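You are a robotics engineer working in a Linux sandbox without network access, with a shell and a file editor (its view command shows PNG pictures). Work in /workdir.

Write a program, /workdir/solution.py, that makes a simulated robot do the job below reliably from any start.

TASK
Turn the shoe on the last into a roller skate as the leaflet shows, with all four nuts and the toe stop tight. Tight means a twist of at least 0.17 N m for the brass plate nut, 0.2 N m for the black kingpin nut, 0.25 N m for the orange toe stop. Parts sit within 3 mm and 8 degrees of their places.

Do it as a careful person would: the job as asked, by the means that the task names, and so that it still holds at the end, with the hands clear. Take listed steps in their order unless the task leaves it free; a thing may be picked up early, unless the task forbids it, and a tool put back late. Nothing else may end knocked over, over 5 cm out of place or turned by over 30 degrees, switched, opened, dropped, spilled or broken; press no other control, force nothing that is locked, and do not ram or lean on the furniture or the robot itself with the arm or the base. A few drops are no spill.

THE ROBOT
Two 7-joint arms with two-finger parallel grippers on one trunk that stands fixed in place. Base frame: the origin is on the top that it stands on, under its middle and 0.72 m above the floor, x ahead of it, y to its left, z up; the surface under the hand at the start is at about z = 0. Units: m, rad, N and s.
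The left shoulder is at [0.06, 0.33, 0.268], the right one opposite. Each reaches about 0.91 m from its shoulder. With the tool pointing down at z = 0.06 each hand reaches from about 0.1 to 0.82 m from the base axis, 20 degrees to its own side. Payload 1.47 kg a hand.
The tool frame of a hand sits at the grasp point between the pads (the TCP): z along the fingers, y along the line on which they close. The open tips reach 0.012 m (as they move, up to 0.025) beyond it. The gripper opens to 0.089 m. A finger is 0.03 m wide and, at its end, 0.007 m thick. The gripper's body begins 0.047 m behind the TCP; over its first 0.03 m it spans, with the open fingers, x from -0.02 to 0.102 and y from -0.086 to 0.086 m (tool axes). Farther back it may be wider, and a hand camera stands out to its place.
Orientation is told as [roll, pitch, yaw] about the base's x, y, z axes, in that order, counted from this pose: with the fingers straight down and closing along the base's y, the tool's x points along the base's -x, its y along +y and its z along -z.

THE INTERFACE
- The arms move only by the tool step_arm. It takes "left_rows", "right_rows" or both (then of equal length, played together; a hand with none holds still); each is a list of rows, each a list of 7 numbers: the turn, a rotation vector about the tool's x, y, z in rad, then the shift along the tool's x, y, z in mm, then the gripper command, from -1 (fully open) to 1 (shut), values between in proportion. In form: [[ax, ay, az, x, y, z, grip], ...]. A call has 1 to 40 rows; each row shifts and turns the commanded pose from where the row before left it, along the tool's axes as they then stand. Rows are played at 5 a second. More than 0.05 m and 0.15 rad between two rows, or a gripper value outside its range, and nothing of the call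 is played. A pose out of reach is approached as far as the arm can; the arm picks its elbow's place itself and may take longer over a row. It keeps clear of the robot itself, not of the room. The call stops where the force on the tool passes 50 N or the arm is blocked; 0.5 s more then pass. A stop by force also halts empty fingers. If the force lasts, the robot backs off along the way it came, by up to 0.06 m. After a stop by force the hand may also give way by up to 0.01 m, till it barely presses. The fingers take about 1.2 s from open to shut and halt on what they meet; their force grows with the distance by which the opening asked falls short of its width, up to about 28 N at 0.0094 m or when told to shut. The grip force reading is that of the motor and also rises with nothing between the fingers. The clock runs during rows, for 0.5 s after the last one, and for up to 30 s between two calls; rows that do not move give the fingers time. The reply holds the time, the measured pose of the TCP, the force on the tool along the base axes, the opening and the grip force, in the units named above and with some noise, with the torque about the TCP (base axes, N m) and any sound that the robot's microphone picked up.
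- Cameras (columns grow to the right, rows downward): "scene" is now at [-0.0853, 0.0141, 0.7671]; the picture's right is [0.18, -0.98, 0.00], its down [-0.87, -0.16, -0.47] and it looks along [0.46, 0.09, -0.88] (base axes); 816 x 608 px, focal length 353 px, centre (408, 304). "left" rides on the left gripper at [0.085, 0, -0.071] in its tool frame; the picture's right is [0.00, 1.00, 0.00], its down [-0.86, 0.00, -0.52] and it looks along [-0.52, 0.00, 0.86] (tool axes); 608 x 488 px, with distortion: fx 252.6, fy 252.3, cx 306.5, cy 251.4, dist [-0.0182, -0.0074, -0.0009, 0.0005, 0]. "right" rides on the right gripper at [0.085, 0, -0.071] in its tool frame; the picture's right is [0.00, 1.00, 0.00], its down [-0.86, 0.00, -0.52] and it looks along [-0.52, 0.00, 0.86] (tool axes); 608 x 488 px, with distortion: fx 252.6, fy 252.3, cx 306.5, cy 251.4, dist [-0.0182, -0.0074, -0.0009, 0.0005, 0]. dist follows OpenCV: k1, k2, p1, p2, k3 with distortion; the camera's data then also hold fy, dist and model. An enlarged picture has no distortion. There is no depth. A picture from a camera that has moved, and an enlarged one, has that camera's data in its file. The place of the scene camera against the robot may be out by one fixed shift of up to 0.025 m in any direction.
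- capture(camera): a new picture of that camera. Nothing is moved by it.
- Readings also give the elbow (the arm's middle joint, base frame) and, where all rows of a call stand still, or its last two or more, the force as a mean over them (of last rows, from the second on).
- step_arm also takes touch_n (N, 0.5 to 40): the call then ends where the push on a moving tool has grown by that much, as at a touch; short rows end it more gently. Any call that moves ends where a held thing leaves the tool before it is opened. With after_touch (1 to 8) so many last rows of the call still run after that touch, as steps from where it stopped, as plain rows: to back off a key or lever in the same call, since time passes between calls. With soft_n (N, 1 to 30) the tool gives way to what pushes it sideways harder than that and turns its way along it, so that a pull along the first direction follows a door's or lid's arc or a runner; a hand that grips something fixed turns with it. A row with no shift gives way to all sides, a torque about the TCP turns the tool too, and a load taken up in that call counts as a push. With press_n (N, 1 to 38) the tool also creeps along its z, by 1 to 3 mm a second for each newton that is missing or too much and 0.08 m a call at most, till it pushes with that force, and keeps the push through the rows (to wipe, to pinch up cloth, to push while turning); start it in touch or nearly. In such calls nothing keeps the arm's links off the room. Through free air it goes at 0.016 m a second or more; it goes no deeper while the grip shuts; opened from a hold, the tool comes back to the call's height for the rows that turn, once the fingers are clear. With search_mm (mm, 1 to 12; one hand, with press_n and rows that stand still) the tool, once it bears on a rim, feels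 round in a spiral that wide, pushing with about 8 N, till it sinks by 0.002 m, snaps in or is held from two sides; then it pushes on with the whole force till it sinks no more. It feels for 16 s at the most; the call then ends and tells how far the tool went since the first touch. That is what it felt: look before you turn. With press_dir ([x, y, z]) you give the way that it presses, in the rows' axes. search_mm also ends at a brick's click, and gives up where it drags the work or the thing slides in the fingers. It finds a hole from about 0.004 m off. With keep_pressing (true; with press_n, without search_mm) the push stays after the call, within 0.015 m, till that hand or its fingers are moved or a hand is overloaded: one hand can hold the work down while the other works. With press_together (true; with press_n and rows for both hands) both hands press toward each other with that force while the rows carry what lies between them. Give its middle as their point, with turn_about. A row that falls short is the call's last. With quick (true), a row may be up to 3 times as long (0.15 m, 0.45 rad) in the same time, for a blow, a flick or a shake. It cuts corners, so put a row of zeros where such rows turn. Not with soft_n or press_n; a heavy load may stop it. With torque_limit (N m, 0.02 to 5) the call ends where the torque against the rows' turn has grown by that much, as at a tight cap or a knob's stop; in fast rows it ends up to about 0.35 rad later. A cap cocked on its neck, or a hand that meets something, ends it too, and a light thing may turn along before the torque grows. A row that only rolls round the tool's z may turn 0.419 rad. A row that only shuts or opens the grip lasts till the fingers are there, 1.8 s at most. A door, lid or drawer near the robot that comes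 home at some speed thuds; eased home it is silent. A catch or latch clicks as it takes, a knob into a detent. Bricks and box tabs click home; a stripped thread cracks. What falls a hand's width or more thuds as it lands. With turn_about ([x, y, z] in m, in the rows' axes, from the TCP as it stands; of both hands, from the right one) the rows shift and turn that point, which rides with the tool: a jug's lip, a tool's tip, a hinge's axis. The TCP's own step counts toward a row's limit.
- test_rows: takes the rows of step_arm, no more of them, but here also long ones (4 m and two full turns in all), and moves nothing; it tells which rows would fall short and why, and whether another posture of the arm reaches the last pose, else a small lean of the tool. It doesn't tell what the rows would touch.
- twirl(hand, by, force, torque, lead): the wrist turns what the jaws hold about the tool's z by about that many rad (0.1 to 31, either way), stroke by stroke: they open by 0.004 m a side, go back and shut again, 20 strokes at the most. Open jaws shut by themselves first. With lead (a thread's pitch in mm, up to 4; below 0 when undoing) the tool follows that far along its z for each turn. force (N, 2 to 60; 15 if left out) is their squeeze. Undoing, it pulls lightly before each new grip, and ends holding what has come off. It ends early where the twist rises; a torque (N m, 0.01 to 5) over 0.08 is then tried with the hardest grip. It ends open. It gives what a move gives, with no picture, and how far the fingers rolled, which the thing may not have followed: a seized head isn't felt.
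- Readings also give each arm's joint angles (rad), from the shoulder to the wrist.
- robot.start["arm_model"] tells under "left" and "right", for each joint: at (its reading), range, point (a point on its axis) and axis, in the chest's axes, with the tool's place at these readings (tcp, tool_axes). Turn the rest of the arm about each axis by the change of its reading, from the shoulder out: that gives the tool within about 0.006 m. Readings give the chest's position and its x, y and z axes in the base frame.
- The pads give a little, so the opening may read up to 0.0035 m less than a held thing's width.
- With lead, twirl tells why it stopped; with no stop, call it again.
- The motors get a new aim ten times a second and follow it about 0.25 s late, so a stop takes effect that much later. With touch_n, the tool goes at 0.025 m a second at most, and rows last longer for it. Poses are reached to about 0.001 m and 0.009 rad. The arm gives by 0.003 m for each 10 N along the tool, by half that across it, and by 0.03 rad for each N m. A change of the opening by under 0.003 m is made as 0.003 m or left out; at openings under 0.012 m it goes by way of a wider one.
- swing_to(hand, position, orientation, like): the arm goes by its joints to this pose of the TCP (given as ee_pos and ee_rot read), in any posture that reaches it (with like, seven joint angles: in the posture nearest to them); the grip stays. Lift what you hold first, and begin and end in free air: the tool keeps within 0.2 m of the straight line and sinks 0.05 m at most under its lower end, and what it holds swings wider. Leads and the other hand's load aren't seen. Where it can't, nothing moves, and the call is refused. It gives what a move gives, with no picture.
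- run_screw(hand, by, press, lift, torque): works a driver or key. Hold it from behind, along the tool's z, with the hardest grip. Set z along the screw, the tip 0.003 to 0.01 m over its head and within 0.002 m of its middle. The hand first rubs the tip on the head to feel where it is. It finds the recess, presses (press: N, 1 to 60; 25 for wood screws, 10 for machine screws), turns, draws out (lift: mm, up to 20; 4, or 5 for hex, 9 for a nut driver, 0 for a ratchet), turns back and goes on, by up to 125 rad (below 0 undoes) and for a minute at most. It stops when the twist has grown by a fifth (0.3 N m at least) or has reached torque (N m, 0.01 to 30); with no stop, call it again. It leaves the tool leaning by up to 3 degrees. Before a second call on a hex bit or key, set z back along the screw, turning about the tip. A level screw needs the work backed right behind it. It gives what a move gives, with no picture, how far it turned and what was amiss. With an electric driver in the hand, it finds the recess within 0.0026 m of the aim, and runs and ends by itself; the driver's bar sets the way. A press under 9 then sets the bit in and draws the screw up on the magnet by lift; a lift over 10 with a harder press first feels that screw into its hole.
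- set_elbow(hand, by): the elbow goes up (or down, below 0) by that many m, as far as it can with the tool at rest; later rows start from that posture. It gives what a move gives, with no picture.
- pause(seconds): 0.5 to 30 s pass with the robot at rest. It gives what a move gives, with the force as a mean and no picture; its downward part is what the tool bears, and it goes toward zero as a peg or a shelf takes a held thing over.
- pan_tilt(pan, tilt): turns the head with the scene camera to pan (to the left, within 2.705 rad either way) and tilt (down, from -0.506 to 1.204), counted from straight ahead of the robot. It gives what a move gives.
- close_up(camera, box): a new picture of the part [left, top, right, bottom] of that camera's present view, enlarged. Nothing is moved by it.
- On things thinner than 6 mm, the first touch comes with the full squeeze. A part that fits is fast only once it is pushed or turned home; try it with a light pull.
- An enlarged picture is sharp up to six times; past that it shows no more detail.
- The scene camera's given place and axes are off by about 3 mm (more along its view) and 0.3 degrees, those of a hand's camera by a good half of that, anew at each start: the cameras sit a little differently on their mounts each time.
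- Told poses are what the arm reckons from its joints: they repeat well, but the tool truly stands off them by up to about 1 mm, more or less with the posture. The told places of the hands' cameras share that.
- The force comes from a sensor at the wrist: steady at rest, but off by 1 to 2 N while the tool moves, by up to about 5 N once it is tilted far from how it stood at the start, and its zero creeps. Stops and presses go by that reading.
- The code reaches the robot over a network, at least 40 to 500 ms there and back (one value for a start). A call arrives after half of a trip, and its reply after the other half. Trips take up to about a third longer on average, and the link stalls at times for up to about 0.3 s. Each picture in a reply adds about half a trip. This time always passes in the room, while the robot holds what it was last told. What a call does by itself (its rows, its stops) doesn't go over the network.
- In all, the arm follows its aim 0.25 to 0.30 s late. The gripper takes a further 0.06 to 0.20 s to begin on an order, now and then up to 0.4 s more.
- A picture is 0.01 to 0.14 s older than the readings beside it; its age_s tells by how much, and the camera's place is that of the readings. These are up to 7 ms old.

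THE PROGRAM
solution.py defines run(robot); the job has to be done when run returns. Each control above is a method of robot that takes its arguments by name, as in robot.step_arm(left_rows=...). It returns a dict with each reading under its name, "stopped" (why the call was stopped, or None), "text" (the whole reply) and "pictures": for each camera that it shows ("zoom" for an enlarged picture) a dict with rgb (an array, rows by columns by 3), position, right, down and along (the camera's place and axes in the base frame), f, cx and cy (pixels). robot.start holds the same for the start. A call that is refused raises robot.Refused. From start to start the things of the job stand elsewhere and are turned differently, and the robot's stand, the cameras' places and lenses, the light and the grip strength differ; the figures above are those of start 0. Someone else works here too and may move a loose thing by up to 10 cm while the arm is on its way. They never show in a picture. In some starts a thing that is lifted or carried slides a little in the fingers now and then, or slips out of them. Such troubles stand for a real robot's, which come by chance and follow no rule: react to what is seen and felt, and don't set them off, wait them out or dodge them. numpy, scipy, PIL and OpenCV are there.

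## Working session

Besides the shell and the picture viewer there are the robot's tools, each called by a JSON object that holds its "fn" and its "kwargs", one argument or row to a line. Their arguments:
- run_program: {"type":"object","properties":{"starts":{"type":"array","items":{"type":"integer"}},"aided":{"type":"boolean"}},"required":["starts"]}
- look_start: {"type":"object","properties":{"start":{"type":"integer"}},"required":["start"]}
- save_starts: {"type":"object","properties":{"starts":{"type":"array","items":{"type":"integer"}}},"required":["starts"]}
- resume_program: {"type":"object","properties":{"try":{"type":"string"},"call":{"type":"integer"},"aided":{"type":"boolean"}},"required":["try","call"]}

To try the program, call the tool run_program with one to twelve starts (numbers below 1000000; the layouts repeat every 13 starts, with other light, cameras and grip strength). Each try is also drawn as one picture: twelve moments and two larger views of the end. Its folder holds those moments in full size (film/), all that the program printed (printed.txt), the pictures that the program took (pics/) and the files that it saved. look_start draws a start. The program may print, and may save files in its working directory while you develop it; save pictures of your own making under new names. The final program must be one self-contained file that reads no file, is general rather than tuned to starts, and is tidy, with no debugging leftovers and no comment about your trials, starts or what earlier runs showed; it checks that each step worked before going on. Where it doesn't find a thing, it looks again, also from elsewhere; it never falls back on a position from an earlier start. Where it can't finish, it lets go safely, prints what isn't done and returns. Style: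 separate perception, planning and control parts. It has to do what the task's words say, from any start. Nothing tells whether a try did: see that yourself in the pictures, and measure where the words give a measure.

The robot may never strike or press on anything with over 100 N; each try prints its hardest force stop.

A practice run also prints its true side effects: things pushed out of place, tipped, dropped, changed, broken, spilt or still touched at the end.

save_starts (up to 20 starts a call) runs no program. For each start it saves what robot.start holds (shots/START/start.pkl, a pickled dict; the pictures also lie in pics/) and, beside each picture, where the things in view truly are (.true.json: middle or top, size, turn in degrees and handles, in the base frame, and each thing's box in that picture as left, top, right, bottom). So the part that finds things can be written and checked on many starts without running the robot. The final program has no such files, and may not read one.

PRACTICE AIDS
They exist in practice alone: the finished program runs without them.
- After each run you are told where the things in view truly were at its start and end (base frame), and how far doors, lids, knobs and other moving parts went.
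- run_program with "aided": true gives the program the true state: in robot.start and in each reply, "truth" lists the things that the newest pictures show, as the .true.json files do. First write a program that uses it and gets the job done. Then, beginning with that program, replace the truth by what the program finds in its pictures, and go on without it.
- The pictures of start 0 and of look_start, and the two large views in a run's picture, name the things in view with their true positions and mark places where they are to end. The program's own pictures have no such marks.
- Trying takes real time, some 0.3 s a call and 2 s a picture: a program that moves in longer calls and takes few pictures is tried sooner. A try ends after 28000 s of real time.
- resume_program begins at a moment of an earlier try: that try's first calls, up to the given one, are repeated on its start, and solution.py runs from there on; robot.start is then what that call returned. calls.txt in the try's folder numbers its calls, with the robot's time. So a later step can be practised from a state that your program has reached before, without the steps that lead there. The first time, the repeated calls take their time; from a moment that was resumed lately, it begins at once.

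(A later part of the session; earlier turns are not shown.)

```bash
cd /workdir; cat src/e_grasping.py
```

```text
# =================================================================================================
# Planning: how to take a part, how to bring it to its seat and where to put it down
# =================================================================================================

STEEPEST = 65.0         # the tool's tilt
HOVER = 75.0            # the gap between a carried part and the sole
RELEASE = 6.0           # how much wider the jaws go to leave a part
COCKED = 10.0           # a part that is tilted more on its pin will not slide down


@dataclass
class Grasp:
    tool: np.ndarray        # where the jaws shut
    load: Thing             # the part in the tool's frame, once they are shut
    opening: float
    cost: float
    run_up: float                   # how far the hand goes straight in
    ready: np.ndarray = None        # the posture from which it does

    @property
    def before(self):
        return self.tool @ shift(z=-self.run_up)

    @property
    def after(self):
        return shift(z=60) @ self.tool


def squared(thing):
    """The pose of a round part, turned about its axis till its y axis lies level."""
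    axis = thing.pose[:3, 2]
    heading = np.arctan2(axis[1], axis[0]) if length(axis[:2]) > 1e-3 else 0.0
    return shift(*thing.place) @ spin(heading * Z) @ turn(Y, angle_between(axis, Z))


def holds(part):
    """The ways to hold a part, as (cost, the tool's pose in the part's frame)."""
    def tool(aside=0.0, short=0.0, width=part.width):
        return DOWN @ shift(-aside, 0, part.bite - short - finger_reach(width))

    if part is PLATE:
        by_edges = [(cost, shift(x, 0, 3) @ turn(Z, yaw) @ tool())
                    for x, cost in ((14, 0.0), (36, 2.0), (-8, 3.0)) for yaw in (0, 180)]
        by_kingpin = [(5 - side + abs(aside) / 8 + (abs(lean) > 20) * (8 - 3 * side),       # it swivels on a level pin
                       shift(side * KINGPIN_X, 0, 30) @ turn(Z, yaw) @ turn(Y, lean) @ tool(aside, 0, KINGPIN_WIDTH))
                      for side in (1, -1) for yaw in (-90, 90) for lean in range(-120, 121, 10) for aside in (0, -8, 8)]
        by_faces = [(abs(lean) / 30 + abs(x - 20) / 12, shift(x, side * 10, 3) @ turn(X, -side * 90) @ turn(Z, yaw)
                     @ turn(Y, lean) @ tool(0, 0, PLATE_THICKNESS))
                    for side in (1, -1) for yaw in (0, 180) for x in (14, -14, 27, -27) for lean in range(-45, 46, 15)
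                    if abs(x) < 20 or abs(lean) < 20]
        from_behind = [(2 + abs(lean) / 30 + abs(x - 14) / 20,
                        shift(x, 0, 3) @ turn(Z, yaw) @ turn(Y, 180 + lean) @ tool(0, -6))
                       for yaw in (0, 180) for x in (14, -25, 55) for lean in range(-45, 46, 15)]
        return by_edges + by_kingpin + by_faces + from_behind
    if part is TRUCK:
        by_hanger = [(roll / 4, turn(Y, -roll) @ shift(y=side * 14) @ turn(Z, yaw) @ tool())
                     for roll in (0, 8) for side in (-1, 1) for yaw in (-90, 90)]
        by_wheel = [(2.0, turn(Y, -roll) @ shift(y=side * WHEEL_Y) @ turn(Z, yaw) @ tool(0, 14, WHEEL_WIDTH))
                    for roll in range(-275, 76, 10) for side in (-1, 1) for yaw in (0, 180)]
        return by_hanger + by_wheel
    waist = 8 if part is TOE_STOP else 0
    leans = {side * lean for lean in (*range(0, 166, 15), 4, 8, 20, 37, 52, 64, 173) for side in (-1, 1)} | {180}
    return [(abs(lean) / 10 + off_centre + off_depth, shift(z=waist) @ turn(Y, lean) @ tool(aside, short))
            for lean in sorted(leans)
            for aside, off_centre in ((3, 0), (-4, 0.6), (10, 1.2), (-10, 1.2))
            for short, off_depth in ((0, 0), (2, 1), (3.2, 3), (-3, 0)) if short >= 0 or abs(lean) > 20]


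def grasp_poses(thing, hold, yaws):
    """The (cost, tool pose) pairs at which shutting the jaws gives a hold.

    Jaws that shut on the plate's faces roll it over till it suits them.
    """
    if thing.part in ROUND:
        pose = squared(thing)
        return [(0.0, pose @ turn(Z, yaw) @ hold) for yaw in yaws]
    rolls = (0, -14, 14, -28, 28) if thing.part is PLATE and abs(hold[2, 1]) > 0.9 else (0,)
    edge = shift(0, 14 * np.sign(hold[1, 3]), 3)
    return [(abs(roll) / 5, thing.pose @ edge @ turn(X, roll) @ inverse(edge) @ hold) for roll in rolls]


def seatings(room, seat, place, load, joints):
    """The (tool pose, posture above it) pairs that bring a load to rest on its pin, the best first."""
    if tilt_of(inverse(load.pose) @ DOWN) > (24 if load.part in ROUND else 12) or load.width != load.part.width:
        return
    boxes = hand_shape(round(load.width), round(load.width + RELEASE)).solids
    now, ranked = room.arm.forward(joints)[0], []
    for yaw in range(0, 360, 15) if load.part in ROUND else [0]:
        tool = shift(z=seat.landing) @ place @ turn(Z, yaw) @ inverse(load.pose)
        gap = min(room.clearance(boxes, shift(z=z) @ tool, enough=4) for z in (0, 15))
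        if gap > 0.8 or load.part not in ROUND:
            ranked.append((gap_between(now, tool)[1] / 200 - gap, yaw, tool))
    for *_, tool in sorted(ranked):
        posture = room.reach(hover_over(tool, load), tool)
        if posture is not None:
            yield tool, posture


def hover_over(tool, load):
    return shift(z=SOLE_TOP + HOVER - carry(tool, load.points)[:, 2].min()) @ tool


def lettings(load):
    """The (cost, turn, height) at which a load can be let go over level ground, so that it comes to
    lie well; the best first."""
    part = load.part
    if part in ROUND:
        tipping = (9,) if part is TOE_STOP else (11, 22, 32, 110)
        tilts = {side * tilt for tilt in (0, *tipping, 80, 90, 100, 170, 180) for side in (-1, 1)}
    elif part is PLATE:
        tilts = {side * tilt for tilt in (0, 25, 33, 42, 108, 125, 140, 165) for side in (-1, 1)}
    else:
        tilts = [TRUCK_DROOP, 33, *range(10, -231, -10)]
    hand = hand_shape(round(load.width), round(load.width + 2 * RELEASE))
    found = []
    for tilt in tilts:
        lying = turn(X if part is PLATE else Y, tilt)
        tool = lying @ inverse(load.pose)
        if tilt_of(tool @ DOWN) <= STEEPEST:
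            bottom, tips = carry(lying, part.shape.skin)[:, 2].min(), carry(tool, hand.skin)[:, 2].min() - 0.7
            if tips > bottom - 2.5:
                wrong = abs(tilt - TRUCK_DROOP * (part is TRUCK))
                cost = wrong / 10 + max(bottom - tips, 0) + tilt_of(tool @ DOWN) / 25
                found.append((cost, lying, -min(bottom, tips)))
    return sorted(found, key=lambda letting: letting[0])


def put_downs(room, load, near):
    """The ways to lay a load on a free spot of the board, or the plate back on its battens, as
    (tool pose, posture above it, cost); the best first."""
    part, ground = load.part, room.ground
    spots = carry(ground.shoe, [(x, y, FLOOR) for x in spaced(*BOARD_X, 30) for y in spaced(*BOARD_Y, 30)])
    spots = spots[ground.over(BOARD, spots, -min(part.size, 50) - 22)]
    spots = [spot for spot in spots if length((room.points - spot)[:, :2]).min() > min(part.size, 45) + 22]
    tall = room.points[room.points[:, 2] > 100]
    spots.sort(key=lambda spot: length(spot - near) + 2 * abs(length((spot - room.arm.shoulder)[:2]) - 400)
               - 3 * min(length((tall - spot)[:, :2]).min(), 140))
    places = [ground.shoe @ BATTENS @ turn(Z, yaw) @ shift(-PLATE_MIDDLE[0]) for yaw in (0, 180) if part is PLATE]
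    places += [shift(*spot) @ turn(Z, yaw) for spot in spots[:25] for yaw in range(0, 360, 30)]
    hand = hand_boxes(load.width + 2 * RELEASE)
    for (cost, lying, height), place in itertools.product(lettings(load), places):
        top = (place @ lying)[:3, 2]
        if part is PLATE and top[2] < 0 < top[:2] @ (ground.shoe - place)[:2, 3]:
            continue                        # the shoe would be in the way of the next grasp
        tool = shift(z=height) @ place @ lying @ inverse(load.pose)
        over = shift(z=15) @ tool
        if room.clearance(part.boxes, over @ load.pose) > 14 and room.clearance(hand, over, -50 * Z) > 14:
            posture = room.reach(shift(z=60) @ tool, tool, tool @ shift(z=-50))
            if posture is not None:
                yield tool, posture, cost


def grasps(thing, wanted, yaws):
    """All ways to take a thing, the plainest first; those turned otherwise than wanted cost more."""
    found, run_up = [], 85 if thing.part in RINGS else 100
    for cost, hold in holds(thing.part):
        load = Thing(thing.part, inverse(hold))
        for skew, tool in grasp_poses(thing, hold, yaws):
            tilt = angle_between(tool[:3, 2], -Z)
            if tilt <= STEEPEST and all(sum(gap_between(tool, failed)) > 10 for failed in thing.failed):
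                awkward = skew + tilt / 30 + 3 * abs(tool[2, 1])
                astray = 0 if wanted is None or gap_between(tool, wanted)[1] < 18 else 2.5
                found += [Grasp(tool, load, load.width + play, cost + awkward + astray + tight, run_up)
                          for play, tight in ((12, 0), (7, 1.5))]
    return sorted(found, key=lambda grasp: grasp.cost)


def approach(room, grasp):
    """The posture from which the hand goes straight in to a grasp and lifts the thing, or None."""
    cramped = length(carry(grasp.tool, WRIST) - room.arm.shoulder) < CRAMPED
    while cramped and grasp.run_up < 120 and room.arm.posture(grasp.before) is None:
        grasp.run_up += 20
    poses = grasp.before, grasp.tool, grasp.after
    for swivel in (0, SWIVEL, -SWIVEL) if cramped else (0,):
        posture = room.reach(*poses, swivel=swivel)
        if posture is not None and room.arm_clearance(posture, hand_boxes(grasp.opening)) > 5:
            return posture
    return None


def best_grasp(room, thing, seat, place, joints, wanted=None):
    """The handiest way for one arm to take a thing for its seat, or None.

    A grasp from which the thing has to be put down and taken anew costs more.
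    """
    @lru_cache(maxsize=None)
    def least_sequel(load):
        if next(seatings(room, seat, place, load, joints), None):
            return 0.0
        return 5 + next((cost for cost, *_ in lettings(load)), np.inf)

    @lru_cache(maxsize=None)
    def sequel(load):
        return least_sequel(load) and 5 + next((cost for *_, cost in put_downs(room, load, thing.place)), np.inf)

    def best_among(yaws):
        best = None
        for grasp in grasps(thing, wanted, yaws):
            limit = np.inf if best is None else best.cost
            if grasp.cost >= limit:
                break
            if grasp.cost + least_sequel(grasp.load) >= limit:
                continue
            hand = hand_shape(round(grasp.load.width), round(grasp.opening))
            gap = room.clearance(hand.solids, grasp.tool, -60 * Z, enough=8)
            height = room.height_of(carry(grasp.tool, hand.skin)) if gap > 0.7 else 0
            grasp.cost += np.interp(gap, (0.7, 2, 8), (7, 2, 0)) + max(2 - height, 0)
            if height > 0.6 and grasp.cost + least_sequel(grasp.load) < limit:
                grasp.ready = approach(room, grasp)
                if grasp.ready is not None:
                    grasp.cost += sequel(grasp.load) + 0.3 * travel_time(joints, grasp.ready) + 2 * abs(grasp.ready[2])
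                    best = grasp if grasp.cost < limit else best
        return best

    best = best_among(range(0, 360, 15))
    return best_among(range(0, 360, 5)) if best is None and thing.part in ROUND else best


def grasps_on_pin(room, thing, seat, place, joints):
    """The ways to take hold of a part that is on its pin, or hangs cocked on the tip."""
    if tilt_of(thing.pose) > COCKED:
        yield from filter(None, [best_grasp(room, thing, seat, place, joints)])
    opening = thing.part.width + RELEASE * (1 if thing.part in ROUND else 2)
    for cost, hold in sorted(holds(thing.part), key=lambda choice: choice[0])[:8]:
        load = Thing(thing.part, inverse(hold))
        ways = seatings(room, seat, moved_to(place, thing.place - seat.landing * Z), load, joints)
        yield from (Grasp(tool, load, opening, cost, 0, posture) for tool, posture in itertools.islice(ways, 2))
```

{"fn": "run_program", "kwargs": {
  "starts": [101,102,103,104,105,106,107,108,109,110,111,112]
}}

```text
start 101: the program ran to its end; ended at 2361 s after 1793 calls; force stops 0; side effects: none; picture: runs/026_start101/film.png
truly, at the start (base frame, m): blue skate plate middle [0.412, 0.053, 0.049], turned 90.0 degrees; red truck cushion middle [0.44, 0.305, 0.017], turned 88.0 degrees; skate truck middle [0.193, -0.179, 0.035], turned -9.0 degrees; white truck cushion middle [0.221, 0.358, 0.017], turned 144.0 degrees; cushion retainer middle [0.287, 0.369, 0.021], turned 90.0 degrees; red truck cushion middle [0.39, 0.398, 0.017], turned -78.0 degrees; skate truck middle [0.39, -0.288, 0.035], turned -93.0 degrees; white truck cushion middle [0.201, 0.432, 0.017], turned -60.0 degrees; cushion retainer middle [0.287, 0.431, 0.021], turned 90.0 degrees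; green toe spacer middle [0.305, -0.179, 0.016], turned 141.0 degrees; brass plate nut middle [0.463, 0.238, 0.017], turned 2.0 degrees; black kingpin nut middle [0.404, 0.463, 0.017], turned -151.0 degrees; brass plate nut middle [0.462, 0.369, 0.017], turned 178.0 degrees; black kingpin nut middle [0.387, 0.283, 0.017], turned -166.0 degrees; orange toe stop middle [0.372, -0.122, 0.027], turned -170.0 degrees; skate shoe middle [0.267, 0.05, 0.09], turned 90.0 degrees
truly, at the end (base frame, m): blue skate plate middle [0.267, 0.056, 0.179], turned 90.0 degrees; red truck cushion middle [0.267, -0.025, 0.169], turned 90.0 degrees; skate truck middle [0.267, 0.109, 0.187], turned 90.0 degrees; white truck cushion middle [0.267, -0.026, 0.186], turned -31.0 degrees; cushion retainer middle [0.287, 0.369, 0.021], turned 90.0 degrees; red truck cushion middle [0.266, 0.09, 0.169], turned -75.0 degrees; skate truck middle [0.268, -0.045, 0.187], turned -90.0 degrees; white truck cushion middle [0.201, 0.432, 0.017], turned -60.0 degrees; cushion retainer middle [0.287, 0.431, 0.021], turned 90.0 degrees; green toe spacer middle [0.305, -0.179, 0.016], turned 141.0 degrees; brass plate nut middle [0.267, 0.054, 0.162], turned -40.0 degrees; black kingpin nut middle [0.404, 0.463, 0.017], turned -151.0 degrees; brass plate nut middle [0.267, 0.012, 0.162], turned 165.0 degrees; black kingpin nut middle [0.387, 0.283, 0.017], turned -166.0 degrees; orange toe stop middle [0.372, -0.122, 0.027], turned -170.0 degrees
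plate: the plate left the fingers
plate: the left hand met something on its way up
plate: the plate left the fingers
plate: done
brass nut at the heel: done
brass nut at the toe: done
red cushion at the heel: done
red cushion at the toe: done
truck at the heel: done
truck at the toe: the truck left the fingers
truck at the toe: done
truck at the heel: done
white cushion at the heel: the left arm was stopped on its way
white cushion at the heel: done
white cushion at the toe: the left arm was stopped on its way
white cushion at the toe: the left arm was stopped on its way
white cushion at the toe: the left arm was stopped on its way
white cushion at the toe: the left arm was stopped on its way
white cushion at the toe: the left arm was stopped on its way
white cushion at the toe: the left arm was stopped on its way
Stopped: the white cushion at the toe could not be fitted.
Not done: white cushion at the toe, retainer at the heel, retainer at the toe, black nut at the heel, black nut at the toe, green spacer, toe stop.

start 102: the program ran to its end; ended at 1414 s after 729 calls; force stops 0; side effects: none; picture: runs/026_start102/film.png
truly, at the start (base frame, m): blue skate plate middle [0.412, 0.003, 0.049], turned 90.0 degrees; red truck cushion middle [0.196, 0.307, 0.017], turned 35.0 degrees; skate truck middle [0.217, -0.189, 0.035], turned -88.0 degrees; white truck cushion middle [0.275, 0.438, 0.011], turned 0.0 degrees; cushion retainer middle [0.287, 0.319, 0.021], turned 90.0 degrees; red truck cushion middle [0.456, 0.272, 0.017], turned 19.0 degrees; skate truck middle [0.284, -0.284, 0.035], turned -75.0 degrees; white truck cushion middle [0.341, 0.192, 0.017], turned 145.0 degrees; cushion retainer middle [0.287, 0.381, 0.021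], turned 90.0 degrees; green toe spacer middle [0.452, -0.367, 0.016], turned 43.0 degrees; brass plate nut middle [0.205, 0.246, 0.017], turned -174.0 degrees; black kingpin nut middle [0.353, 0.238, 0.017], turned 141.0 degrees; brass plate nut middle [0.195, 0.204, 0.017], turned 168.0 degrees; black kingpin nut middle [0.284, 0.188, 0.017], turned -131.0 degrees; orange toe stop middle [0.381, -0.419, 0.027], turned -99.0 degrees; skate shoe middle [0.267, 0.0, 0.09], turned 90.0 degrees
truly, at the end (base frame, m): blue skate plate middle [0.267, 0.008, 0.179], turned 89.0 degrees; red truck cushion middle [0.266, -0.073, 0.168], turned -14.0 degrees; skate truck middle [0.267, 0.063, 0.186], turned 89.0 degrees; white truck cushion middle [0.266, -0.073, 0.185], turned 24.0 degrees; cushion retainer middle [0.267, -0.073, 0.194], turned -42.0 degrees; red truck cushion middle [0.267, 0.044, 0.168], turned 18.0 degrees; skate truck middle [0.265, -0.091, 0.186], turned -91.0 degrees; white truck cushion middle [0.268, 0.043, 0.185], turned -56.0 degrees; cushion retainer middle [0.267, 0.044, 0.194], turned 177.0 degrees; green toe spacer middle [0.268, 0.115, 0.161], turned 53.0 degrees; brass plate nut middle [0.267, -0.036, 0.162], turned 128.0 degrees; black kingpin nut middle [0.267, 0.043, 0.203], turned 137.0 degrees; brass plate nut middle [0.267, 0.006, 0.162], turned 39.0 degrees; black kingpin nut middle [0.266, -0.073, 0.203], turned -138.0 degrees; orange toe stop middle [0.268, 0.115, 0.182], turned -113.0 degrees
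plate: done
brass nut at the heel: the jaws did not get the brass nut
brass nut at the heel: done
brass nut at the toe: done
red cushion at the heel: done
red cushion at the toe: done
truck at the heel: done
truck at the toe: done
white cushion at the heel: done
white cushion at the toe: done
retainer at the heel: done
retainer at the toe: done
black nut at the heel: done
black nut at the toe: done
green spacer: done
toe stop: done

start 103: the program ran to its end; ended at 1370 s after 696 calls; force stops 0; side effects: none; picture: runs/026_start103/film.png
truly, at the start (base frame, m): blue skate plate middle [0.412, 0.053, 0.049], turned 90.0 degrees; red truck cushion middle [0.36, 0.029, 0.017], turned -32.0 degrees; skate truck middle [0.222, -0.208, 0.035], turned -125.0 degrees; white truck cushion middle [0.464, 0.433, 0.017], turned -76.0 degrees; cushion retainer middle [0.287, 0.369, 0.021], turned 90.0 degrees; red truck cushion middle [0.253, 0.248, 0.017], turned 138.0 degrees; skate truck middle [0.415, -0.396, 0.025], turned 90.0 degrees; white truck cushion middle [0.197, 0.323, 0.017], turned -170.0 degrees; cushion retainer middle [0.287, 0.431, 0.021], turned 90.0 degrees; green toe spacer middle [0.465, -0.089, 0.016], turned 48.0 degrees; brass plate nut middle [0.22, 0.443, 0.017], turned -48.0 degrees; black kingpin nut middle [0.35, 0.414, 0.017], turned -87.0 degrees; brass plate nut middle [0.371, 0.315, 0.017], turned -81.0 degrees; black kingpin nut middle [0.199, 0.236, 0.017], turned -132.0 degrees; orange toe stop middle [0.461, -0.261, 0.027], turned -93.0 degrees; skate shoe middle [0.267, 0.05, 0.09], turned 90.0 degrees
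truly, at the end (base frame, m): blue skate plate middle [0.266, 0.056, 0.179], turned 91.0 degrees; red truck cushion middle [0.266, 0.092, 0.168], turned -111.0 degrees; skate truck middle [0.266, -0.044, 0.186], turned -90.0 degrees; white truck cushion middle [0.265, 0.091, 0.185], turned -77.0 degrees; cushion retainer middle [0.265, 0.091, 0.194], turned -1.0 degrees; red truck cushion middle [0.266, -0.024, 0.168], turned 165.0 degrees; skate truck middle [0.265, 0.11, 0.186], turned 90.0 degrees; white truck cushion middle [0.267, -0.025, 0.185], turned 127.0 degrees; cushion retainer middle [0.266, -0.025, 0.194], turned 179.0 degrees; green toe spacer middle [0.265, 0.162, 0.161], turned 18.0 degrees; brass plate nut middle [0.266, 0.012, 0.162], turned -44.0 degrees; black kingpin nut middle [0.265, 0.091, 0.203], turned -98.0 degrees; brass plate nut middle [0.266, 0.054, 0.162], turned -63.0 degrees; black kingpin nut middle [0.266, -0.025, 0.203], turned -139.0 degrees; orange toe stop middle [0.265, 0.163, 0.182], turned -116.0 degrees
plate: the plate left the fingers
plate: done
brass nut at the heel: done
brass nut at the toe: done
red cushion at the heel: done
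red cushion at the toe: the red cushion left the fingers
red cushion at the toe: done
truck at the heel: done
truck at the toe: the truck is no longer where it was seen
truck at the toe: done
truck at the heel: done
white cushion at the heel: done
white cushion at the toe: done
retainer at the heel: done
retainer at the toe: done
black nut at the heel: done
black nut at the toe: done
green spacer: done
toe stop: done

start 104: the program ran to its end; ended at 1316 s after 721 calls; force stops 0; side effects: none; picture: runs/026_start104/film.png
truly, at the start (base frame, m): blue skate plate middle [0.412, 0.053, 0.049], turned 90.0 degrees; red truck cushion middle [0.221, 0.477, 0.012], turned -29.0 degrees; skate truck middle [0.369, -0.18, 0.035], turned 179.0 degrees; white truck cushion middle [0.347, 0.223, 0.017], turned -102.0 degrees; cushion retainer middle [0.287, 0.369, 0.021], turned 90.0 degrees; red truck cushion middle [0.346, 0.457, 0.017], turned 14.0 degrees; skate truck middle [0.438, -0.351, 0.033], turned -87.0 degrees; white truck cushion middle [0.36, 0.132, 0.017], turned -119.0 degrees; cushion retainer middle [0.287, 0.431, 0.021], turned 90.0 degrees; green toe spacer middle [0.454, -0.178, 0.016], turned 37.0 degrees; brass plate nut middle [0.221, 0.366, 0.017], turned -152.0 degrees; black kingpin nut middle [0.285, 0.313, 0.017], turned -151.0 degrees; brass plate nut middle [0.175, 0.22, 0.017], turned -104.0 degrees; black kingpin nut middle [0.28, 0.228, 0.017], turned -38.0 degrees; orange toe stop middle [0.24, -0.265, 0.027], turned 165.0 degrees; skate shoe middle [0.267, 0.05, 0.09], turned 90.0 degrees
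truly, at the end (base frame, m): blue skate plate middle [0.264, 0.055, 0.179], turned 90.0 degrees; red truck cushion middle [0.263, 0.091, 0.168], turned -33.0 degrees; skate truck middle [0.264, 0.109, 0.186], turned 90.0 degrees; white truck cushion middle [0.264, -0.025, 0.185], turned 154.0 degrees; cushion retainer middle [0.263, -0.025, 0.194], turned -2.0 degrees; red truck cushion middle [0.264, -0.025, 0.168], turned 74.0 degrees; skate truck middle [0.264, -0.045, 0.186], turned -90.0 degrees; white truck cushion middle [0.263, 0.09, 0.185], turned -59.0 degrees; cushion retainer middle [0.263, 0.091, 0.194], turned -13.0 degrees; green toe spacer middle [0.263, 0.162, 0.161], turned 37.0 degrees; brass plate nut middle [0.264, 0.054, 0.162], turned -158.0 degrees; black kingpin nut middle [0.264, 0.09, 0.203], turned -160.0 degrees; brass plate nut middle [0.265, 0.012, 0.162], turned -128.0 degrees; black kingpin nut middle [0.264, -0.026, 0.203], turned -41.0 degrees; orange toe stop middle [0.264, 0.162, 0.182], turned 168.0 degrees
plate: the plate left the fingers
plate: done
brass nut at the heel: done
brass nut at the toe: done
red cushion at the heel: done
red cushion at the toe: done
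truck at the heel: done
truck at the toe: done
white cushion at the heel: done
white cushion at the toe: done
retainer at the heel: done
retainer at the toe: done
black nut at the heel: done
black nut at the toe: done
green spacer: done
toe stop: done

start 105: the program ran to its end; ended at 1421 s after 722 calls; force stops 0; side effects: none; picture: runs/026_start105/film.png
truly, at the start (base frame, m): blue skate plate middle [0.412, 0.053, 0.049], turned 90.0 degrees; red truck cushion middle [0.332, 0.435, 0.017], turned -45.0 degrees; skate truck middle [0.201, -0.201, 0.035], turned 10.0 degrees; white truck cushion middle [0.474, 0.014, 0.012], turned -125.0 degrees; cushion retainer middle [0.287, 0.369, 0.021], turned 90.0 degrees; red truck cushion middle [0.477, 0.36, 0.011], turned 82.0 degrees; skate truck middle [0.269, -0.357, 0.038], turned -65.0 degrees; white truck cushion middle [0.181, 0.292, 0.017], turned 139.0 degrees; cushion retainer middle [0.287, 0.431, 0.021], turned 90.0 degrees; green toe spacer middle [0.455, -0.201, 0.016], turned 135.0 degrees; brass plate nut middle [0.36, 0.18, 0.017], turned -64.0 degrees; black kingpin nut middle [0.474, 0.238, 0.013], turned 90.0 degrees; brass plate nut middle [0.364, 0.297, 0.017], turned -96.0 degrees; black kingpin nut middle [0.18, 0.238, 0.017], turned -19.0 degrees; orange toe stop middle [0.388, -0.34, 0.027], turned -66.0 degrees; skate shoe middle [0.267, 0.05, 0.09], turned 90.0 degrees
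truly, at the end (base frame, m): blue skate plate middle [0.27, 0.056, 0.179], turned 90.0 degrees; red truck cushion middle [0.27, -0.025, 0.168], turned 29.0 degrees; skate truck middle [0.27, 0.111, 0.186], turned 89.0 degrees; white truck cushion middle [0.27, -0.025, 0.185], turned 134.0 degrees; cushion retainer middle [0.27, 0.091, 0.194], turned 178.0 degrees; red truck cushion middle [0.269, 0.092, 0.168], turned 148.0 degrees; skate truck middle [0.269, -0.043, 0.186], turned -91.0 degrees; white truck cushion middle [0.269, 0.091, 0.185], turned -101.0 degrees; cushion retainer middle [0.27, -0.025, 0.194], turned -166.0 degrees; green toe spacer middle [0.271, 0.163, 0.161], turned 127.0 degrees; brass plate nut middle [0.269, 0.013, 0.162], turned -73.0 degrees; black kingpin nut middle [0.27, 0.091, 0.203], turned 84.0 degrees; brass plate nut middle [0.269, 0.055, 0.162], turned -75.0 degrees; black kingpin nut middle [0.269, -0.025, 0.203], turned -6.0 degrees; orange toe stop middle [0.27, 0.163, 0.182], turned -93.0 degrees
plate: done
brass nut at the heel: done
brass nut at the toe: done
red cushion at the heel: done
red cushion at the toe: done
truck at the heel: done
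truck at the toe: done
white cushion at the heel: done
white cushion at the toe: done
retainer at the heel: the retainer left the fingers
retainer at the heel: done
retainer at the toe: done
black nut at the heel: done
black nut at the toe: done
green spacer: done
toe stop: the jaws did not get the toe stop
toe stop: the toe stop is no longer where it was seen
toe stop: done

start 106: the program ran to its end; ended at 1700 s after 875 calls; force stops 0; side effects: none; picture: runs/026_start106/film.png
truly, at the start (base frame, m): blue skate plate middle [0.412, 0.053, 0.049], turned 90.0 degrees; red truck cushion middle [0.203, 0.292, 0.017], turned 139.0 degrees; skate truck middle [0.272, -0.181, 0.038], turned 90.0 degrees; white truck cushion middle [0.459, 0.281, 0.017], turned 137.0 degrees; cushion retainer middle [0.287, 0.369, 0.021], turned 90.0 degrees; red truck cushion middle [0.24, 0.396, 0.017], turned 64.0 degrees; skate truck middle [0.298, -0.359, 0.034], turned 91.0 degrees; white truck cushion middle [0.332, 0.369, 0.017], turned 19.0 degrees; cushion retainer middle [0.287, 0.431, 0.021], turned 90.0 degrees; green toe spacer middle [0.184, -0.127, 0.016], turned 84.0 degrees; brass plate nut middle [0.364, 0.484, 0.01], turned 179.0 degrees; black kingpin nut middle [0.385, 0.23, 0.017], turned 37.0 degrees; brass plate nut middle [0.431, 0.406, 0.017], turned -152.0 degrees; black kingpin nut middle [0.442, 0.349, 0.017], turned -121.0 degrees; orange toe stop middle [0.42, -0.362, 0.027], turned -30.0 degrees; skate shoe middle [0.267, 0.05, 0.09], turned 90.0 degrees
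truly, at the end (base frame, m): blue skate plate middle [0.269, 0.056, 0.179], turned 90.0 degrees; red truck cushion middle [0.269, 0.092, 0.168], turned 150.0 degrees; skate truck middle [0.27, 0.11, 0.186], turned 90.0 degrees; white truck cushion middle [0.27, 0.091, 0.185], turned -161.0 degrees; cushion retainer middle [0.27, 0.091, 0.194], turned 178.0 degrees; red truck cushion middle [0.269, -0.024, 0.168], turned 140.0 degrees; skate truck middle [0.269, -0.043, 0.186], turned -90.0 degrees; white truck cushion middle [0.269, -0.025, 0.185], turned -79.0 degrees; cushion retainer middle [0.269, -0.025, 0.194], turned 164.0 degrees; green toe spacer middle [0.269, 0.163, 0.161], turned 69.0 degrees; brass plate nut middle [0.268, 0.055, 0.162], turned 66.0 degrees; black kingpin nut middle [0.269, -0.025, 0.203], turned -23.0 degrees; brass plate nut middle [0.268, 0.013, 0.162], turned 156.0 degrees; black kingpin nut middle [0.269, 0.091, 0.203], turned -130.0 degrees; orange toe stop middle [0.269, 0.163, 0.182], turned -41.0 degrees
plate: the plate left the fingers
plate: the plate left the fingers
plate: done
brass nut at the heel: done
brass nut at the toe: done
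red cushion at the heel: done
red cushion at the toe: the jaws did not get the red cushion
red cushion at the toe: the red cushion is no longer where it was seen
red cushion at the toe: done
truck at the heel: the truck left the fingers
truck at the heel: done
truck at the toe: done
white cushion at the heel: done
white cushion at the toe: done
retainer at the heel: done
retainer at the toe: done
black nut at the heel: the black nut left the fingers
black nut at the heel: done
black nut at the toe: done
green spacer: done
toe stop: done

start 107: the program ran to its end; ended at 1088 s after 647 calls; force stops 0; side effects: none; picture: runs/026_start107/film.png
truly, at the start (base frame, m): blue skate plate middle [0.412, 0.053, 0.049], turned 90.0 degrees; red truck cushion middle [0.231, 0.384, 0.017], turned 168.0 degrees; skate truck middle [0.314, -0.264, 0.035], turned 11.0 degrees; white truck cushion middle [0.415, 0.449, 0.017], turned -154.0 degrees; cushion retainer middle [0.287, 0.369, 0.021], turned 90.0 degrees; red truck cushion middle [0.464, 0.175, 0.017], turned -41.0 degrees; skate truck middle [0.222, -0.313, 0.035], turned 174.0 degrees; white truck cushion middle [0.434, 0.226, 0.017], turned -105.0 degrees; cushion retainer middle [0.287, 0.431, 0.021], turned 90.0 degrees; green toe spacer middle [0.211, -0.216, 0.016], turned -35.0 degrees; brass plate nut middle [0.36, 0.347, 0.017], turned 76.0 degrees; black kingpin nut middle [0.176, 0.311, 0.017], turned -5.0 degrees; brass plate nut middle [0.463, -0.033, 0.017], turned -171.0 degrees; black kingpin nut middle [0.402, 0.372, 0.017], turned -161.0 degrees; orange toe stop middle [0.296, -0.156, 0.027], turned 86.0 degrees; skate shoe middle [0.267, 0.05, 0.09], turned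 90.0 degrees
truly, at the end (base frame, m): blue skate plate middle [0.264, 0.058, 0.179], turned 90.0 degrees; red truck cushion middle [0.264, -0.023, 0.168], turned -144.0 degrees; skate truck middle [0.264, 0.111, 0.186], turned 90.0 degrees; white truck cushion middle [0.265, -0.024, 0.185], turned 99.0 degrees; cushion retainer middle [0.264, 0.093, 0.194], turned -3.0 degrees; red truck cushion middle [0.264, 0.093, 0.168], turned -124.0 degrees; skate truck middle [0.264, -0.043, 0.186], turned -90.0 degrees; white truck cushion middle [0.264, 0.092, 0.185], turned -30.0 degrees; cushion retainer middle [0.264, -0.024, 0.194], turned 179.0 degrees; green toe spacer middle [0.264, 0.164, 0.161], turned -34.0 degrees; brass plate nut middle [0.265, 0.013, 0.162], turned 69.0 degrees; black kingpin nut middle [0.265, -0.023, 0.203], turned -14.0 degrees; brass plate nut middle [0.265, 0.055, 0.162], turned 28.0 degrees; black kingpin nut middle [0.264, 0.093, 0.203], turned -169.0 degrees; orange toe stop middle [0.264, 0.165, 0.182], turned 91.0 degrees
plate: done
brass nut at the heel: done
brass nut at the toe: done
red cushion at the heel: done
red cushion at the toe: done
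truck at the heel: done
truck at the toe: done
white cushion at the heel: done
white cushion at the toe: done
retainer at the heel: done
retainer at the toe: done
black nut at the heel: done
black nut at the toe: done
green spacer: done
toe stop: done

start 108: the program ran to its end; ended at 1261 s after 679 calls; force stops 0; side effects: none; picture: runs/026_start108/film.png
truly, at the start (base frame, m): blue skate plate middle [0.412, 0.053, 0.049], turned 90.0 degrees; red truck cushion middle [0.364, 0.195, 0.017], turned -160.0 degrees; skate truck middle [0.205, -0.18, 0.035], turned 139.0 degrees; white truck cushion middle [0.331, 0.3, 0.017], turned -46.0 degrees; cushion retainer middle [0.287, 0.369, 0.021], turned 90.0 degrees; red truck cushion middle [0.463, 0.16, 0.017], turned -174.0 degrees; skate truck middle [0.335, -0.381, 0.031], turned 117.0 degrees; white truck cushion middle [0.213, 0.251, 0.017], turned 51.0 degrees; cushion retainer middle [0.287, 0.431, 0.021], turned 90.0 degrees; green toe spacer middle [0.303, -0.241, 0.016], turned 133.0 degrees; brass plate nut middle [0.183, 0.322, 0.017], turned 24.0 degrees; black kingpin nut middle [0.373, 0.401, 0.017], turned 7.0 degrees; brass plate nut middle [0.228, 0.307, 0.017], turned 118.0 degrees; black kingpin nut middle [0.396, 0.468, 0.017], turned -110.0 degrees; orange toe stop middle [0.442, -0.287, 0.027], turned 62.0 degrees; skate shoe middle [0.267, 0.05, 0.09], turned 90.0 degrees
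truly, at the end (base frame, m): blue skate plate middle [0.265, 0.056, 0.179], turned 90.0 degrees; red truck cushion middle [0.265, 0.092, 0.168], turned -114.0 degrees; skate truck middle [0.265, -0.043, 0.186], turned -90.0 degrees; white truck cushion middle [0.266, -0.025, 0.185], turned -47.0 degrees; cushion retainer middle [0.266, -0.025, 0.194], turned 2.0 degrees; red truck cushion middle [0.265, -0.024, 0.168], turned -126.0 degrees; skate truck middle [0.265, 0.11, 0.186], turned 89.0 degrees; white truck cushion middle [0.265, 0.091, 0.185], turned 140.0 degrees; cushion retainer middle [0.265, 0.092, 0.194], turned -2.0 degrees; green toe spacer middle [0.265, 0.163, 0.161], turned 78.0 degrees; brass plate nut middle [0.266, 0.013, 0.162], turned 44.0 degrees; black kingpin nut middle [0.265, -0.025, 0.203], turned 1.0 degrees; brass plate nut middle [0.266, 0.055, 0.162], turned 75.0 degrees; black kingpin nut middle [0.265, 0.091, 0.203], turned -120.0 degrees; orange toe stop middle [0.265, 0.163, 0.182], turned 35.0 degrees
plate: done
brass nut at the heel: done
brass nut at the toe: done
red cushion at the heel: done
red cushion at the toe: done
truck at the heel: done
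truck at the toe: the truck is no longer where it was seen
truck at the toe: done
truck at the heel: done
white cushion at the heel: done
white cushion at the toe: done
retainer at the heel: done
retainer at the toe: done
black nut at the heel: done
black nut at the toe: done
green spacer: the jaws did not get the green spacer
green spacer: the green spacer is no longer where it was seen
green spacer: done
toe stop: done

start 109: the program ran to its end; ended at 1086 s after 632 calls; force stops 0; side effects: none; picture: runs/026_start109/film.png
truly, at the start (base frame, m): blue skate plate middle [0.412, 0.053, 0.049], turned 90.0 degrees; red truck cushion middle [0.484, 0.393, 0.011], turned 85.0 degrees; skate truck middle [0.258, -0.171, 0.035], turned -45.0 degrees; white truck cushion middle [0.175, 0.102, 0.017], turned -7.0 degrees; cushion retainer middle [0.287, 0.369, 0.021], turned 90.0 degrees; red truck cushion middle [0.235, 0.478, 0.012], turned -112.0 degrees; skate truck middle [0.355, -0.399, 0.025], turned 92.0 degrees; white truck cushion middle [0.371, 0.258, 0.017], turned -6.0 degrees; cushion retainer middle [0.287, 0.431, 0.021], turned 90.0 degrees; green toe spacer middle [0.378, -0.154, 0.016], turned 128.0 degrees; brass plate nut middle [0.477, 0.074, 0.011], turned -100.0 degrees; black kingpin nut middle [0.264, 0.319, 0.017], turned 77.0 degrees; brass plate nut middle [0.426, 0.456, 0.017], turned 7.0 degrees; black kingpin nut middle [0.431, 0.228, 0.017], turned 18.0 degrees; orange toe stop middle [0.215, -0.321, 0.027], turned 149.0 degrees; skate shoe middle [0.267, 0.05, 0.09], turned 90.0 degrees
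truly, at the end (base frame, m): blue skate plate middle [0.266, 0.057, 0.179], turned 90.0 degrees; red truck cushion middle [0.265, -0.025, 0.168], turned -16.0 degrees; skate truck middle [0.266, -0.044, 0.186], turned -91.0 degrees; white truck cushion middle [0.266, 0.091, 0.185], turned 84.0 degrees; cushion retainer middle [0.266, 0.091, 0.194], turned 9.0 degrees; red truck cushion middle [0.266, 0.092, 0.168], turned -109.0 degrees; skate truck middle [0.267, 0.111, 0.186], turned 90.0 degrees; white truck cushion middle [0.266, -0.025, 0.185], turned -24.0 degrees; cushion retainer middle [0.265, -0.025, 0.194], turned 178.0 degrees; green toe spacer middle [0.266, 0.163, 0.161], turned 127.0 degrees; brass plate nut middle [0.266, 0.055, 0.162], turned -83.0 degrees; black kingpin nut middle [0.266, 0.092, 0.203], turned 69.0 degrees; brass plate nut middle [0.266, 0.013, 0.162], turned 30.0 degrees; black kingpin nut middle [0.266, -0.024, 0.203], turned 10.0 degrees; orange toe stop middle [0.266, 0.164, 0.182], turned 161.0 degrees
plate: done
brass nut at the heel: done
brass nut at the toe: done
red cushion at the heel: done
red cushion at the toe: done
truck at the heel: done
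truck at the toe: done
white cushion at the heel: done
white cushion at the toe: done
retainer at the heel: done
retainer at the toe: done
black nut at the heel: done
black nut at the toe: done
green spacer: done
toe stop: done

start 110: the program ran to its end; ended at 1083 s after 609 calls; force stops 0; side effects: none; picture: runs/026_start110/film.png
truly, at the start (base frame, m): blue skate plate middle [0.412, 0.053, 0.049], turned 90.0 degrees; red truck cushion middle [0.385, 0.422, 0.017], turned -156.0 degrees; skate truck middle [0.272, -0.181, 0.038], turned 90.0 degrees; white truck cushion middle [0.458, 0.289, 0.017], turned -169.0 degrees; cushion retainer middle [0.287, 0.369, 0.021], turned 90.0 degrees; red truck cushion middle [0.367, 0.153, 0.017], turned 177.0 degrees; skate truck middle [0.257, -0.403, 0.027], turned 106.0 degrees; white truck cushion middle [0.294, 0.236, 0.017], turned 63.0 degrees; cushion retainer middle [0.287, 0.431, 0.021], turned 90.0 degrees; green toe spacer middle [0.452, -0.336, 0.016], turned 87.0 degrees; brass plate nut middle [0.384, 0.292, 0.017], turned -60.0 degrees; black kingpin nut middle [0.196, 0.361, 0.017], turned -107.0 degrees; brass plate nut middle [0.428, 0.391, 0.017], turned 164.0 degrees; black kingpin nut middle [0.2, 0.46, 0.017], turned 94.0 degrees; orange toe stop middle [0.388, -0.346, 0.027], turned 109.0 degrees; skate shoe middle [0.267, 0.05, 0.09], turned 90.0 degrees
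truly, at the end (base frame, m): blue skate plate middle [0.268, 0.058, 0.179], turned 90.0 degrees; red truck cushion middle [0.268, -0.023, 0.168], turned -171.0 degrees; skate truck middle [0.269, -0.042, 0.186], turned -90.0 degrees; white truck cushion middle [0.268, 0.093, 0.185], turned -166.0 degrees; cushion retainer middle [0.268, -0.023, 0.194], turned -2.0 degrees; red truck cushion middle [0.267, 0.093, 0.168], turned 101.0 degrees; skate truck middle [0.267, 0.112, 0.186], turned 90.0 degrees; white truck cushion middle [0.268, -0.023, 0.185], turned 77.0 degrees; cushion retainer middle [0.268, 0.093, 0.194], turned -3.0 degrees; green toe spacer middle [0.266, 0.165, 0.161], turned 90.0 degrees; brass plate nut middle [0.267, 0.014, 0.162], turned -67.0 degrees; black kingpin nut middle [0.267, 0.093, 0.203], turned -115.0 degrees; brass plate nut middle [0.267, 0.056, 0.162], turned 170.0 degrees; black kingpin nut middle [0.268, -0.023, 0.203], turned 83.0 degrees; orange toe stop middle [0.267, 0.165, 0.182], turned 99.0 degrees
plate: done
brass nut at the heel: done
brass nut at the toe: done
red cushion at the heel: done
red cushion at the toe: done
truck at the heel: done
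truck at the toe: done
white cushion at the heel: done
white cushion at the toe: done
retainer at the heel: done
retainer at the toe: done
black nut at the heel: done
black nut at the toe: done
green spacer: done
toe stop: done

start 111: the program ran to its end; ended at 1400 s after 656 calls; force stops 0; side effects: none; picture: runs/026_start111/film.png
truly, at the start (base frame, m): blue skate plate middle [0.412, 0.053, 0.049], turned 90.0 degrees; red truck cushion middle [0.407, 0.468, 0.017], turned 80.0 degrees; skate truck middle [0.23, -0.335, 0.036], turned -93.0 degrees; white truck cushion middle [0.403, 0.27, 0.017], turned -134.0 degrees; cushion retainer middle [0.287, 0.369, 0.021], turned 90.0 degrees; red truck cushion middle [0.241, 0.434, 0.017], turned 77.0 degrees; skate truck middle [0.4, -0.377, 0.032], turned 112.0 degrees; white truck cushion middle [0.198, 0.277, 0.017], turned 29.0 degrees; cushion retainer middle [0.287, 0.431, 0.021], turned 90.0 degrees; green toe spacer middle [0.308, -0.141, 0.016], turned 101.0 degrees; brass plate nut middle [0.456, 0.18, 0.017], turned 92.0 degrees; black kingpin nut middle [0.458, 0.413, 0.017], turned -122.0 degrees; brass plate nut middle [0.172, 0.195, 0.017], turned -104.0 degrees; black kingpin nut middle [0.315, 0.266, 0.017], turned -126.0 degrees; orange toe stop middle [0.381, -0.236, 0.027], turned 118.0 degrees; skate shoe middle [0.267, 0.05, 0.09], turned 90.0 degrees
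truly, at the end (base frame, m): blue skate plate middle [0.268, 0.055, 0.179], turned 92.0 degrees; red truck cushion middle [0.271, -0.026, 0.168], turned 58.0 degrees; skate truck middle [0.272, -0.046, 0.186], turned -88.0 degrees; white truck cushion middle [0.271, -0.027, 0.185], turned 164.0 degrees; cushion retainer middle [0.271, -0.027, 0.194], turned 95.0 degrees; red truck cushion middle [0.266, 0.089, 0.168], turned 141.0 degrees; skate truck middle [0.266, 0.109, 0.186], turned 90.0 degrees; white truck cushion middle [0.266, 0.089, 0.185], turned -177.0 degrees; cushion retainer middle [0.266, 0.089, 0.194], turned -157.0 degrees; green toe spacer middle [0.264, 0.161, 0.161], turned 118.0 degrees; brass plate nut middle [0.269, 0.011, 0.162], turned 63.0 degrees; black kingpin nut middle [0.271, -0.026, 0.203], turned -126.0 degrees; brass plate nut middle [0.268, 0.053, 0.162], turned -148.0 degrees; black kingpin nut middle [0.266, 0.09, 0.203], turned -130.0 degrees; orange toe stop middle [0.264, 0.162, 0.182], turned 124.0 degrees
plate: done
brass nut at the heel: done
brass nut at the toe: done
red cushion at the heel: done
red cushion at the toe: done
truck at the heel: done
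truck at the toe: done
white cushion at the heel: done
white cushion at the toe: done
retainer at the heel: done
retainer at the toe: done
black nut at the heel: done
black nut at the toe: done
green spacer: done
toe stop: done

start 112: the program ran to its end; ended at 1502 s after 732 calls; force stops 0; side effects: none; picture: runs/026_start112/film.png
truly, at the start (base frame, m): blue skate plate middle [0.412, 0.053, 0.049], turned 90.0 degrees; red truck cushion middle [0.173, -0.043, 0.017], turned 35.0 degrees; skate truck middle [0.327, -0.143, 0.035], turned -105.0 degrees; white truck cushion middle [0.262, 0.304, 0.017], turned 14.0 degrees; cushion retainer middle [0.287, 0.369, 0.021], turned 90.0 degrees; red truck cushion middle [0.248, 0.397, 0.017], turned 76.0 degrees; skate truck middle [0.379, -0.32, 0.035], turned -27.0 degrees; white truck cushion middle [0.222, 0.468, 0.017], turned -151.0 degrees; cushion retainer middle [0.287, 0.431, 0.021], turned 90.0 degrees; green toe spacer middle [0.279, -0.269, 0.016], turned -135.0 degrees; brass plate nut middle [0.451, 0.386, 0.017], turned -73.0 degrees; black kingpin nut middle [0.177, 0.261, 0.017], turned 26.0 degrees; brass plate nut middle [0.176, 0.154, 0.017], turned 12.0 degrees; black kingpin nut middle [0.478, 0.209, 0.012], turned -90.0 degrees; orange toe stop middle [0.241, -0.436, 0.016], turned 135.0 degrees; skate shoe middle [0.267, 0.05, 0.09], turned 90.0 degrees
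truly, at the end (base frame, m): blue skate plate middle [0.268, 0.058, 0.179], turned 89.0 degrees; red truck cushion middle [0.268, 0.093, 0.168], turned 110.0 degrees; skate truck middle [0.267, -0.042, 0.186], turned -91.0 degrees; white truck cushion middle [0.268, 0.093, 0.185], turned -63.0 degrees; cushion retainer middle [0.266, -0.023, 0.194], turned 179.0 degrees; red truck cushion middle [0.267, -0.023, 0.168], turned -3.0 degrees; skate truck middle [0.269, 0.112, 0.186], turned 89.0 degrees; white truck cushion middle [0.267, -0.023, 0.185], turned -153.0 degrees; cushion retainer middle [0.268, 0.093, 0.194], turned -3.0 degrees; green toe spacer middle [0.268, 0.165, 0.161], turned -151.0 degrees; brass plate nut middle [0.267, 0.014, 0.162], turned -82.0 degrees; black kingpin nut middle [0.267, -0.023, 0.203], turned 18.0 degrees; brass plate nut middle [0.267, 0.056, 0.162], turned -20.0 degrees; black kingpin nut middle [0.268, 0.093, 0.203], turned 27.0 degrees; orange toe stop middle [0.269, 0.165, 0.182], turned 115.0 degrees
plate: done
brass nut at the heel: done
brass nut at the toe: done
red cushion at the heel: done
red cushion at the toe: done
truck at the heel: done
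truck at the toe: done
white cushion at the heel: done
white cushion at the toe: the jaws did not get the white cushion
white cushion at the toe: the white cushion is no longer where it was seen
white cushion at the toe: done
retainer at the heel: done
retainer at the toe: done
black nut at the heel: done
black nut at the toe: done
green spacer: done
toe stop: done
```

```bash
cd /workdir; cp solution.py dev/solution_026.py; ls runs/026_start101; ls runs/026_start101/pics | wc -l; ls runs/026_start101/film; head -c 1500 runs/026_start101/calls.txt; wc runs/026_start101/calls.txt
```

```text
calls.txt
film
film.png
pics
printed.txt
solution.py
2516
00_0s.png
01_48s.png
02_102s.png
03_212s.png
04_344s.png
05_532s.png
06_746s.png
07_920s.png
08_1146s.png
09_1569s.png
10_1930s.png
11_2361s.png
1 4.0 s swing_to
2 6.3 s swing_to
3 6.5 s capture
4 9.1 s swing_to
5 9.3 s close_up
6 12.3 s swing_to
7 12.5 s close_up
8 15.5 s swing_to
9 15.7 s close_up
10 18.7 s swing_to
11 18.9 s close_up
12 21.1 s step_arm
13 25.1 s swing_to
14 28.2 s swing_to
15 28.5 s capture
16 30.6 s swing_to
17 30.8 s close_up
18 33.8 s swing_to
19 34.0 s close_up
20 37.0 s swing_to
21 37.2 s close_up
22 40.2 s swing_to
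23 40.5 s close_up
24 42.5 s step_arm
25 44.5 s swing_to
26 44.7 s capture
27 46.1 s close_up
28 46.7 s close_up
29 47.3 s close_up
30 48.1 s close_up
31 48.9 s close_up
32 49.5 s close_up
33 50.3 s close_up
34 50.9 s close_up
35 51.7 s close_up
36 52.5 s close_up
37 53.3 s close_up
38 61.0 s swing_to
39 61.3 s capture
40 62.1 s close_up
41 65.6 s close_up
42 67.8 s close_up
43 70.0 s close_up
44 71.1 s close_up
45 71.7 s close_up
46 72.6 s close_up
47 73.3 s close_up
48 74.2 s close_up
49 75.0 s close_up
50 75.7 s close_up
51 78.8 s swing_to
52 79.0 s capture
53 80.4 s close_up
54 81.3 s close_up
55 81.9 s close_up
56 82.8 s close_up
57 87.3 s swing_to
58 87.6 s capture
59 88.6 s close_up
60 91.2 s close_up
61 95.3 s swing_to
62 98.1 s swing_to
63 98.4 s capture
64 99.4 s close_up
65 102.0 s close_up
66 104.6 s swing_to
67 104.8 s capture
68 105.9 s close_up
69 108.2 s close_up
70 110.9 s close_up
71 113.5 s swing_to
72 113.8 s capture
73 115.1 s close_up
74 119.1 s swing_to
75 121.2 s swing_to
76 121.4 s capture
77 122.8 s close_up
78 123.4 s close_up
79 124.5 s close_up
80 125.4 1791  7164 39308 runs/026_start101/calls.txt
```

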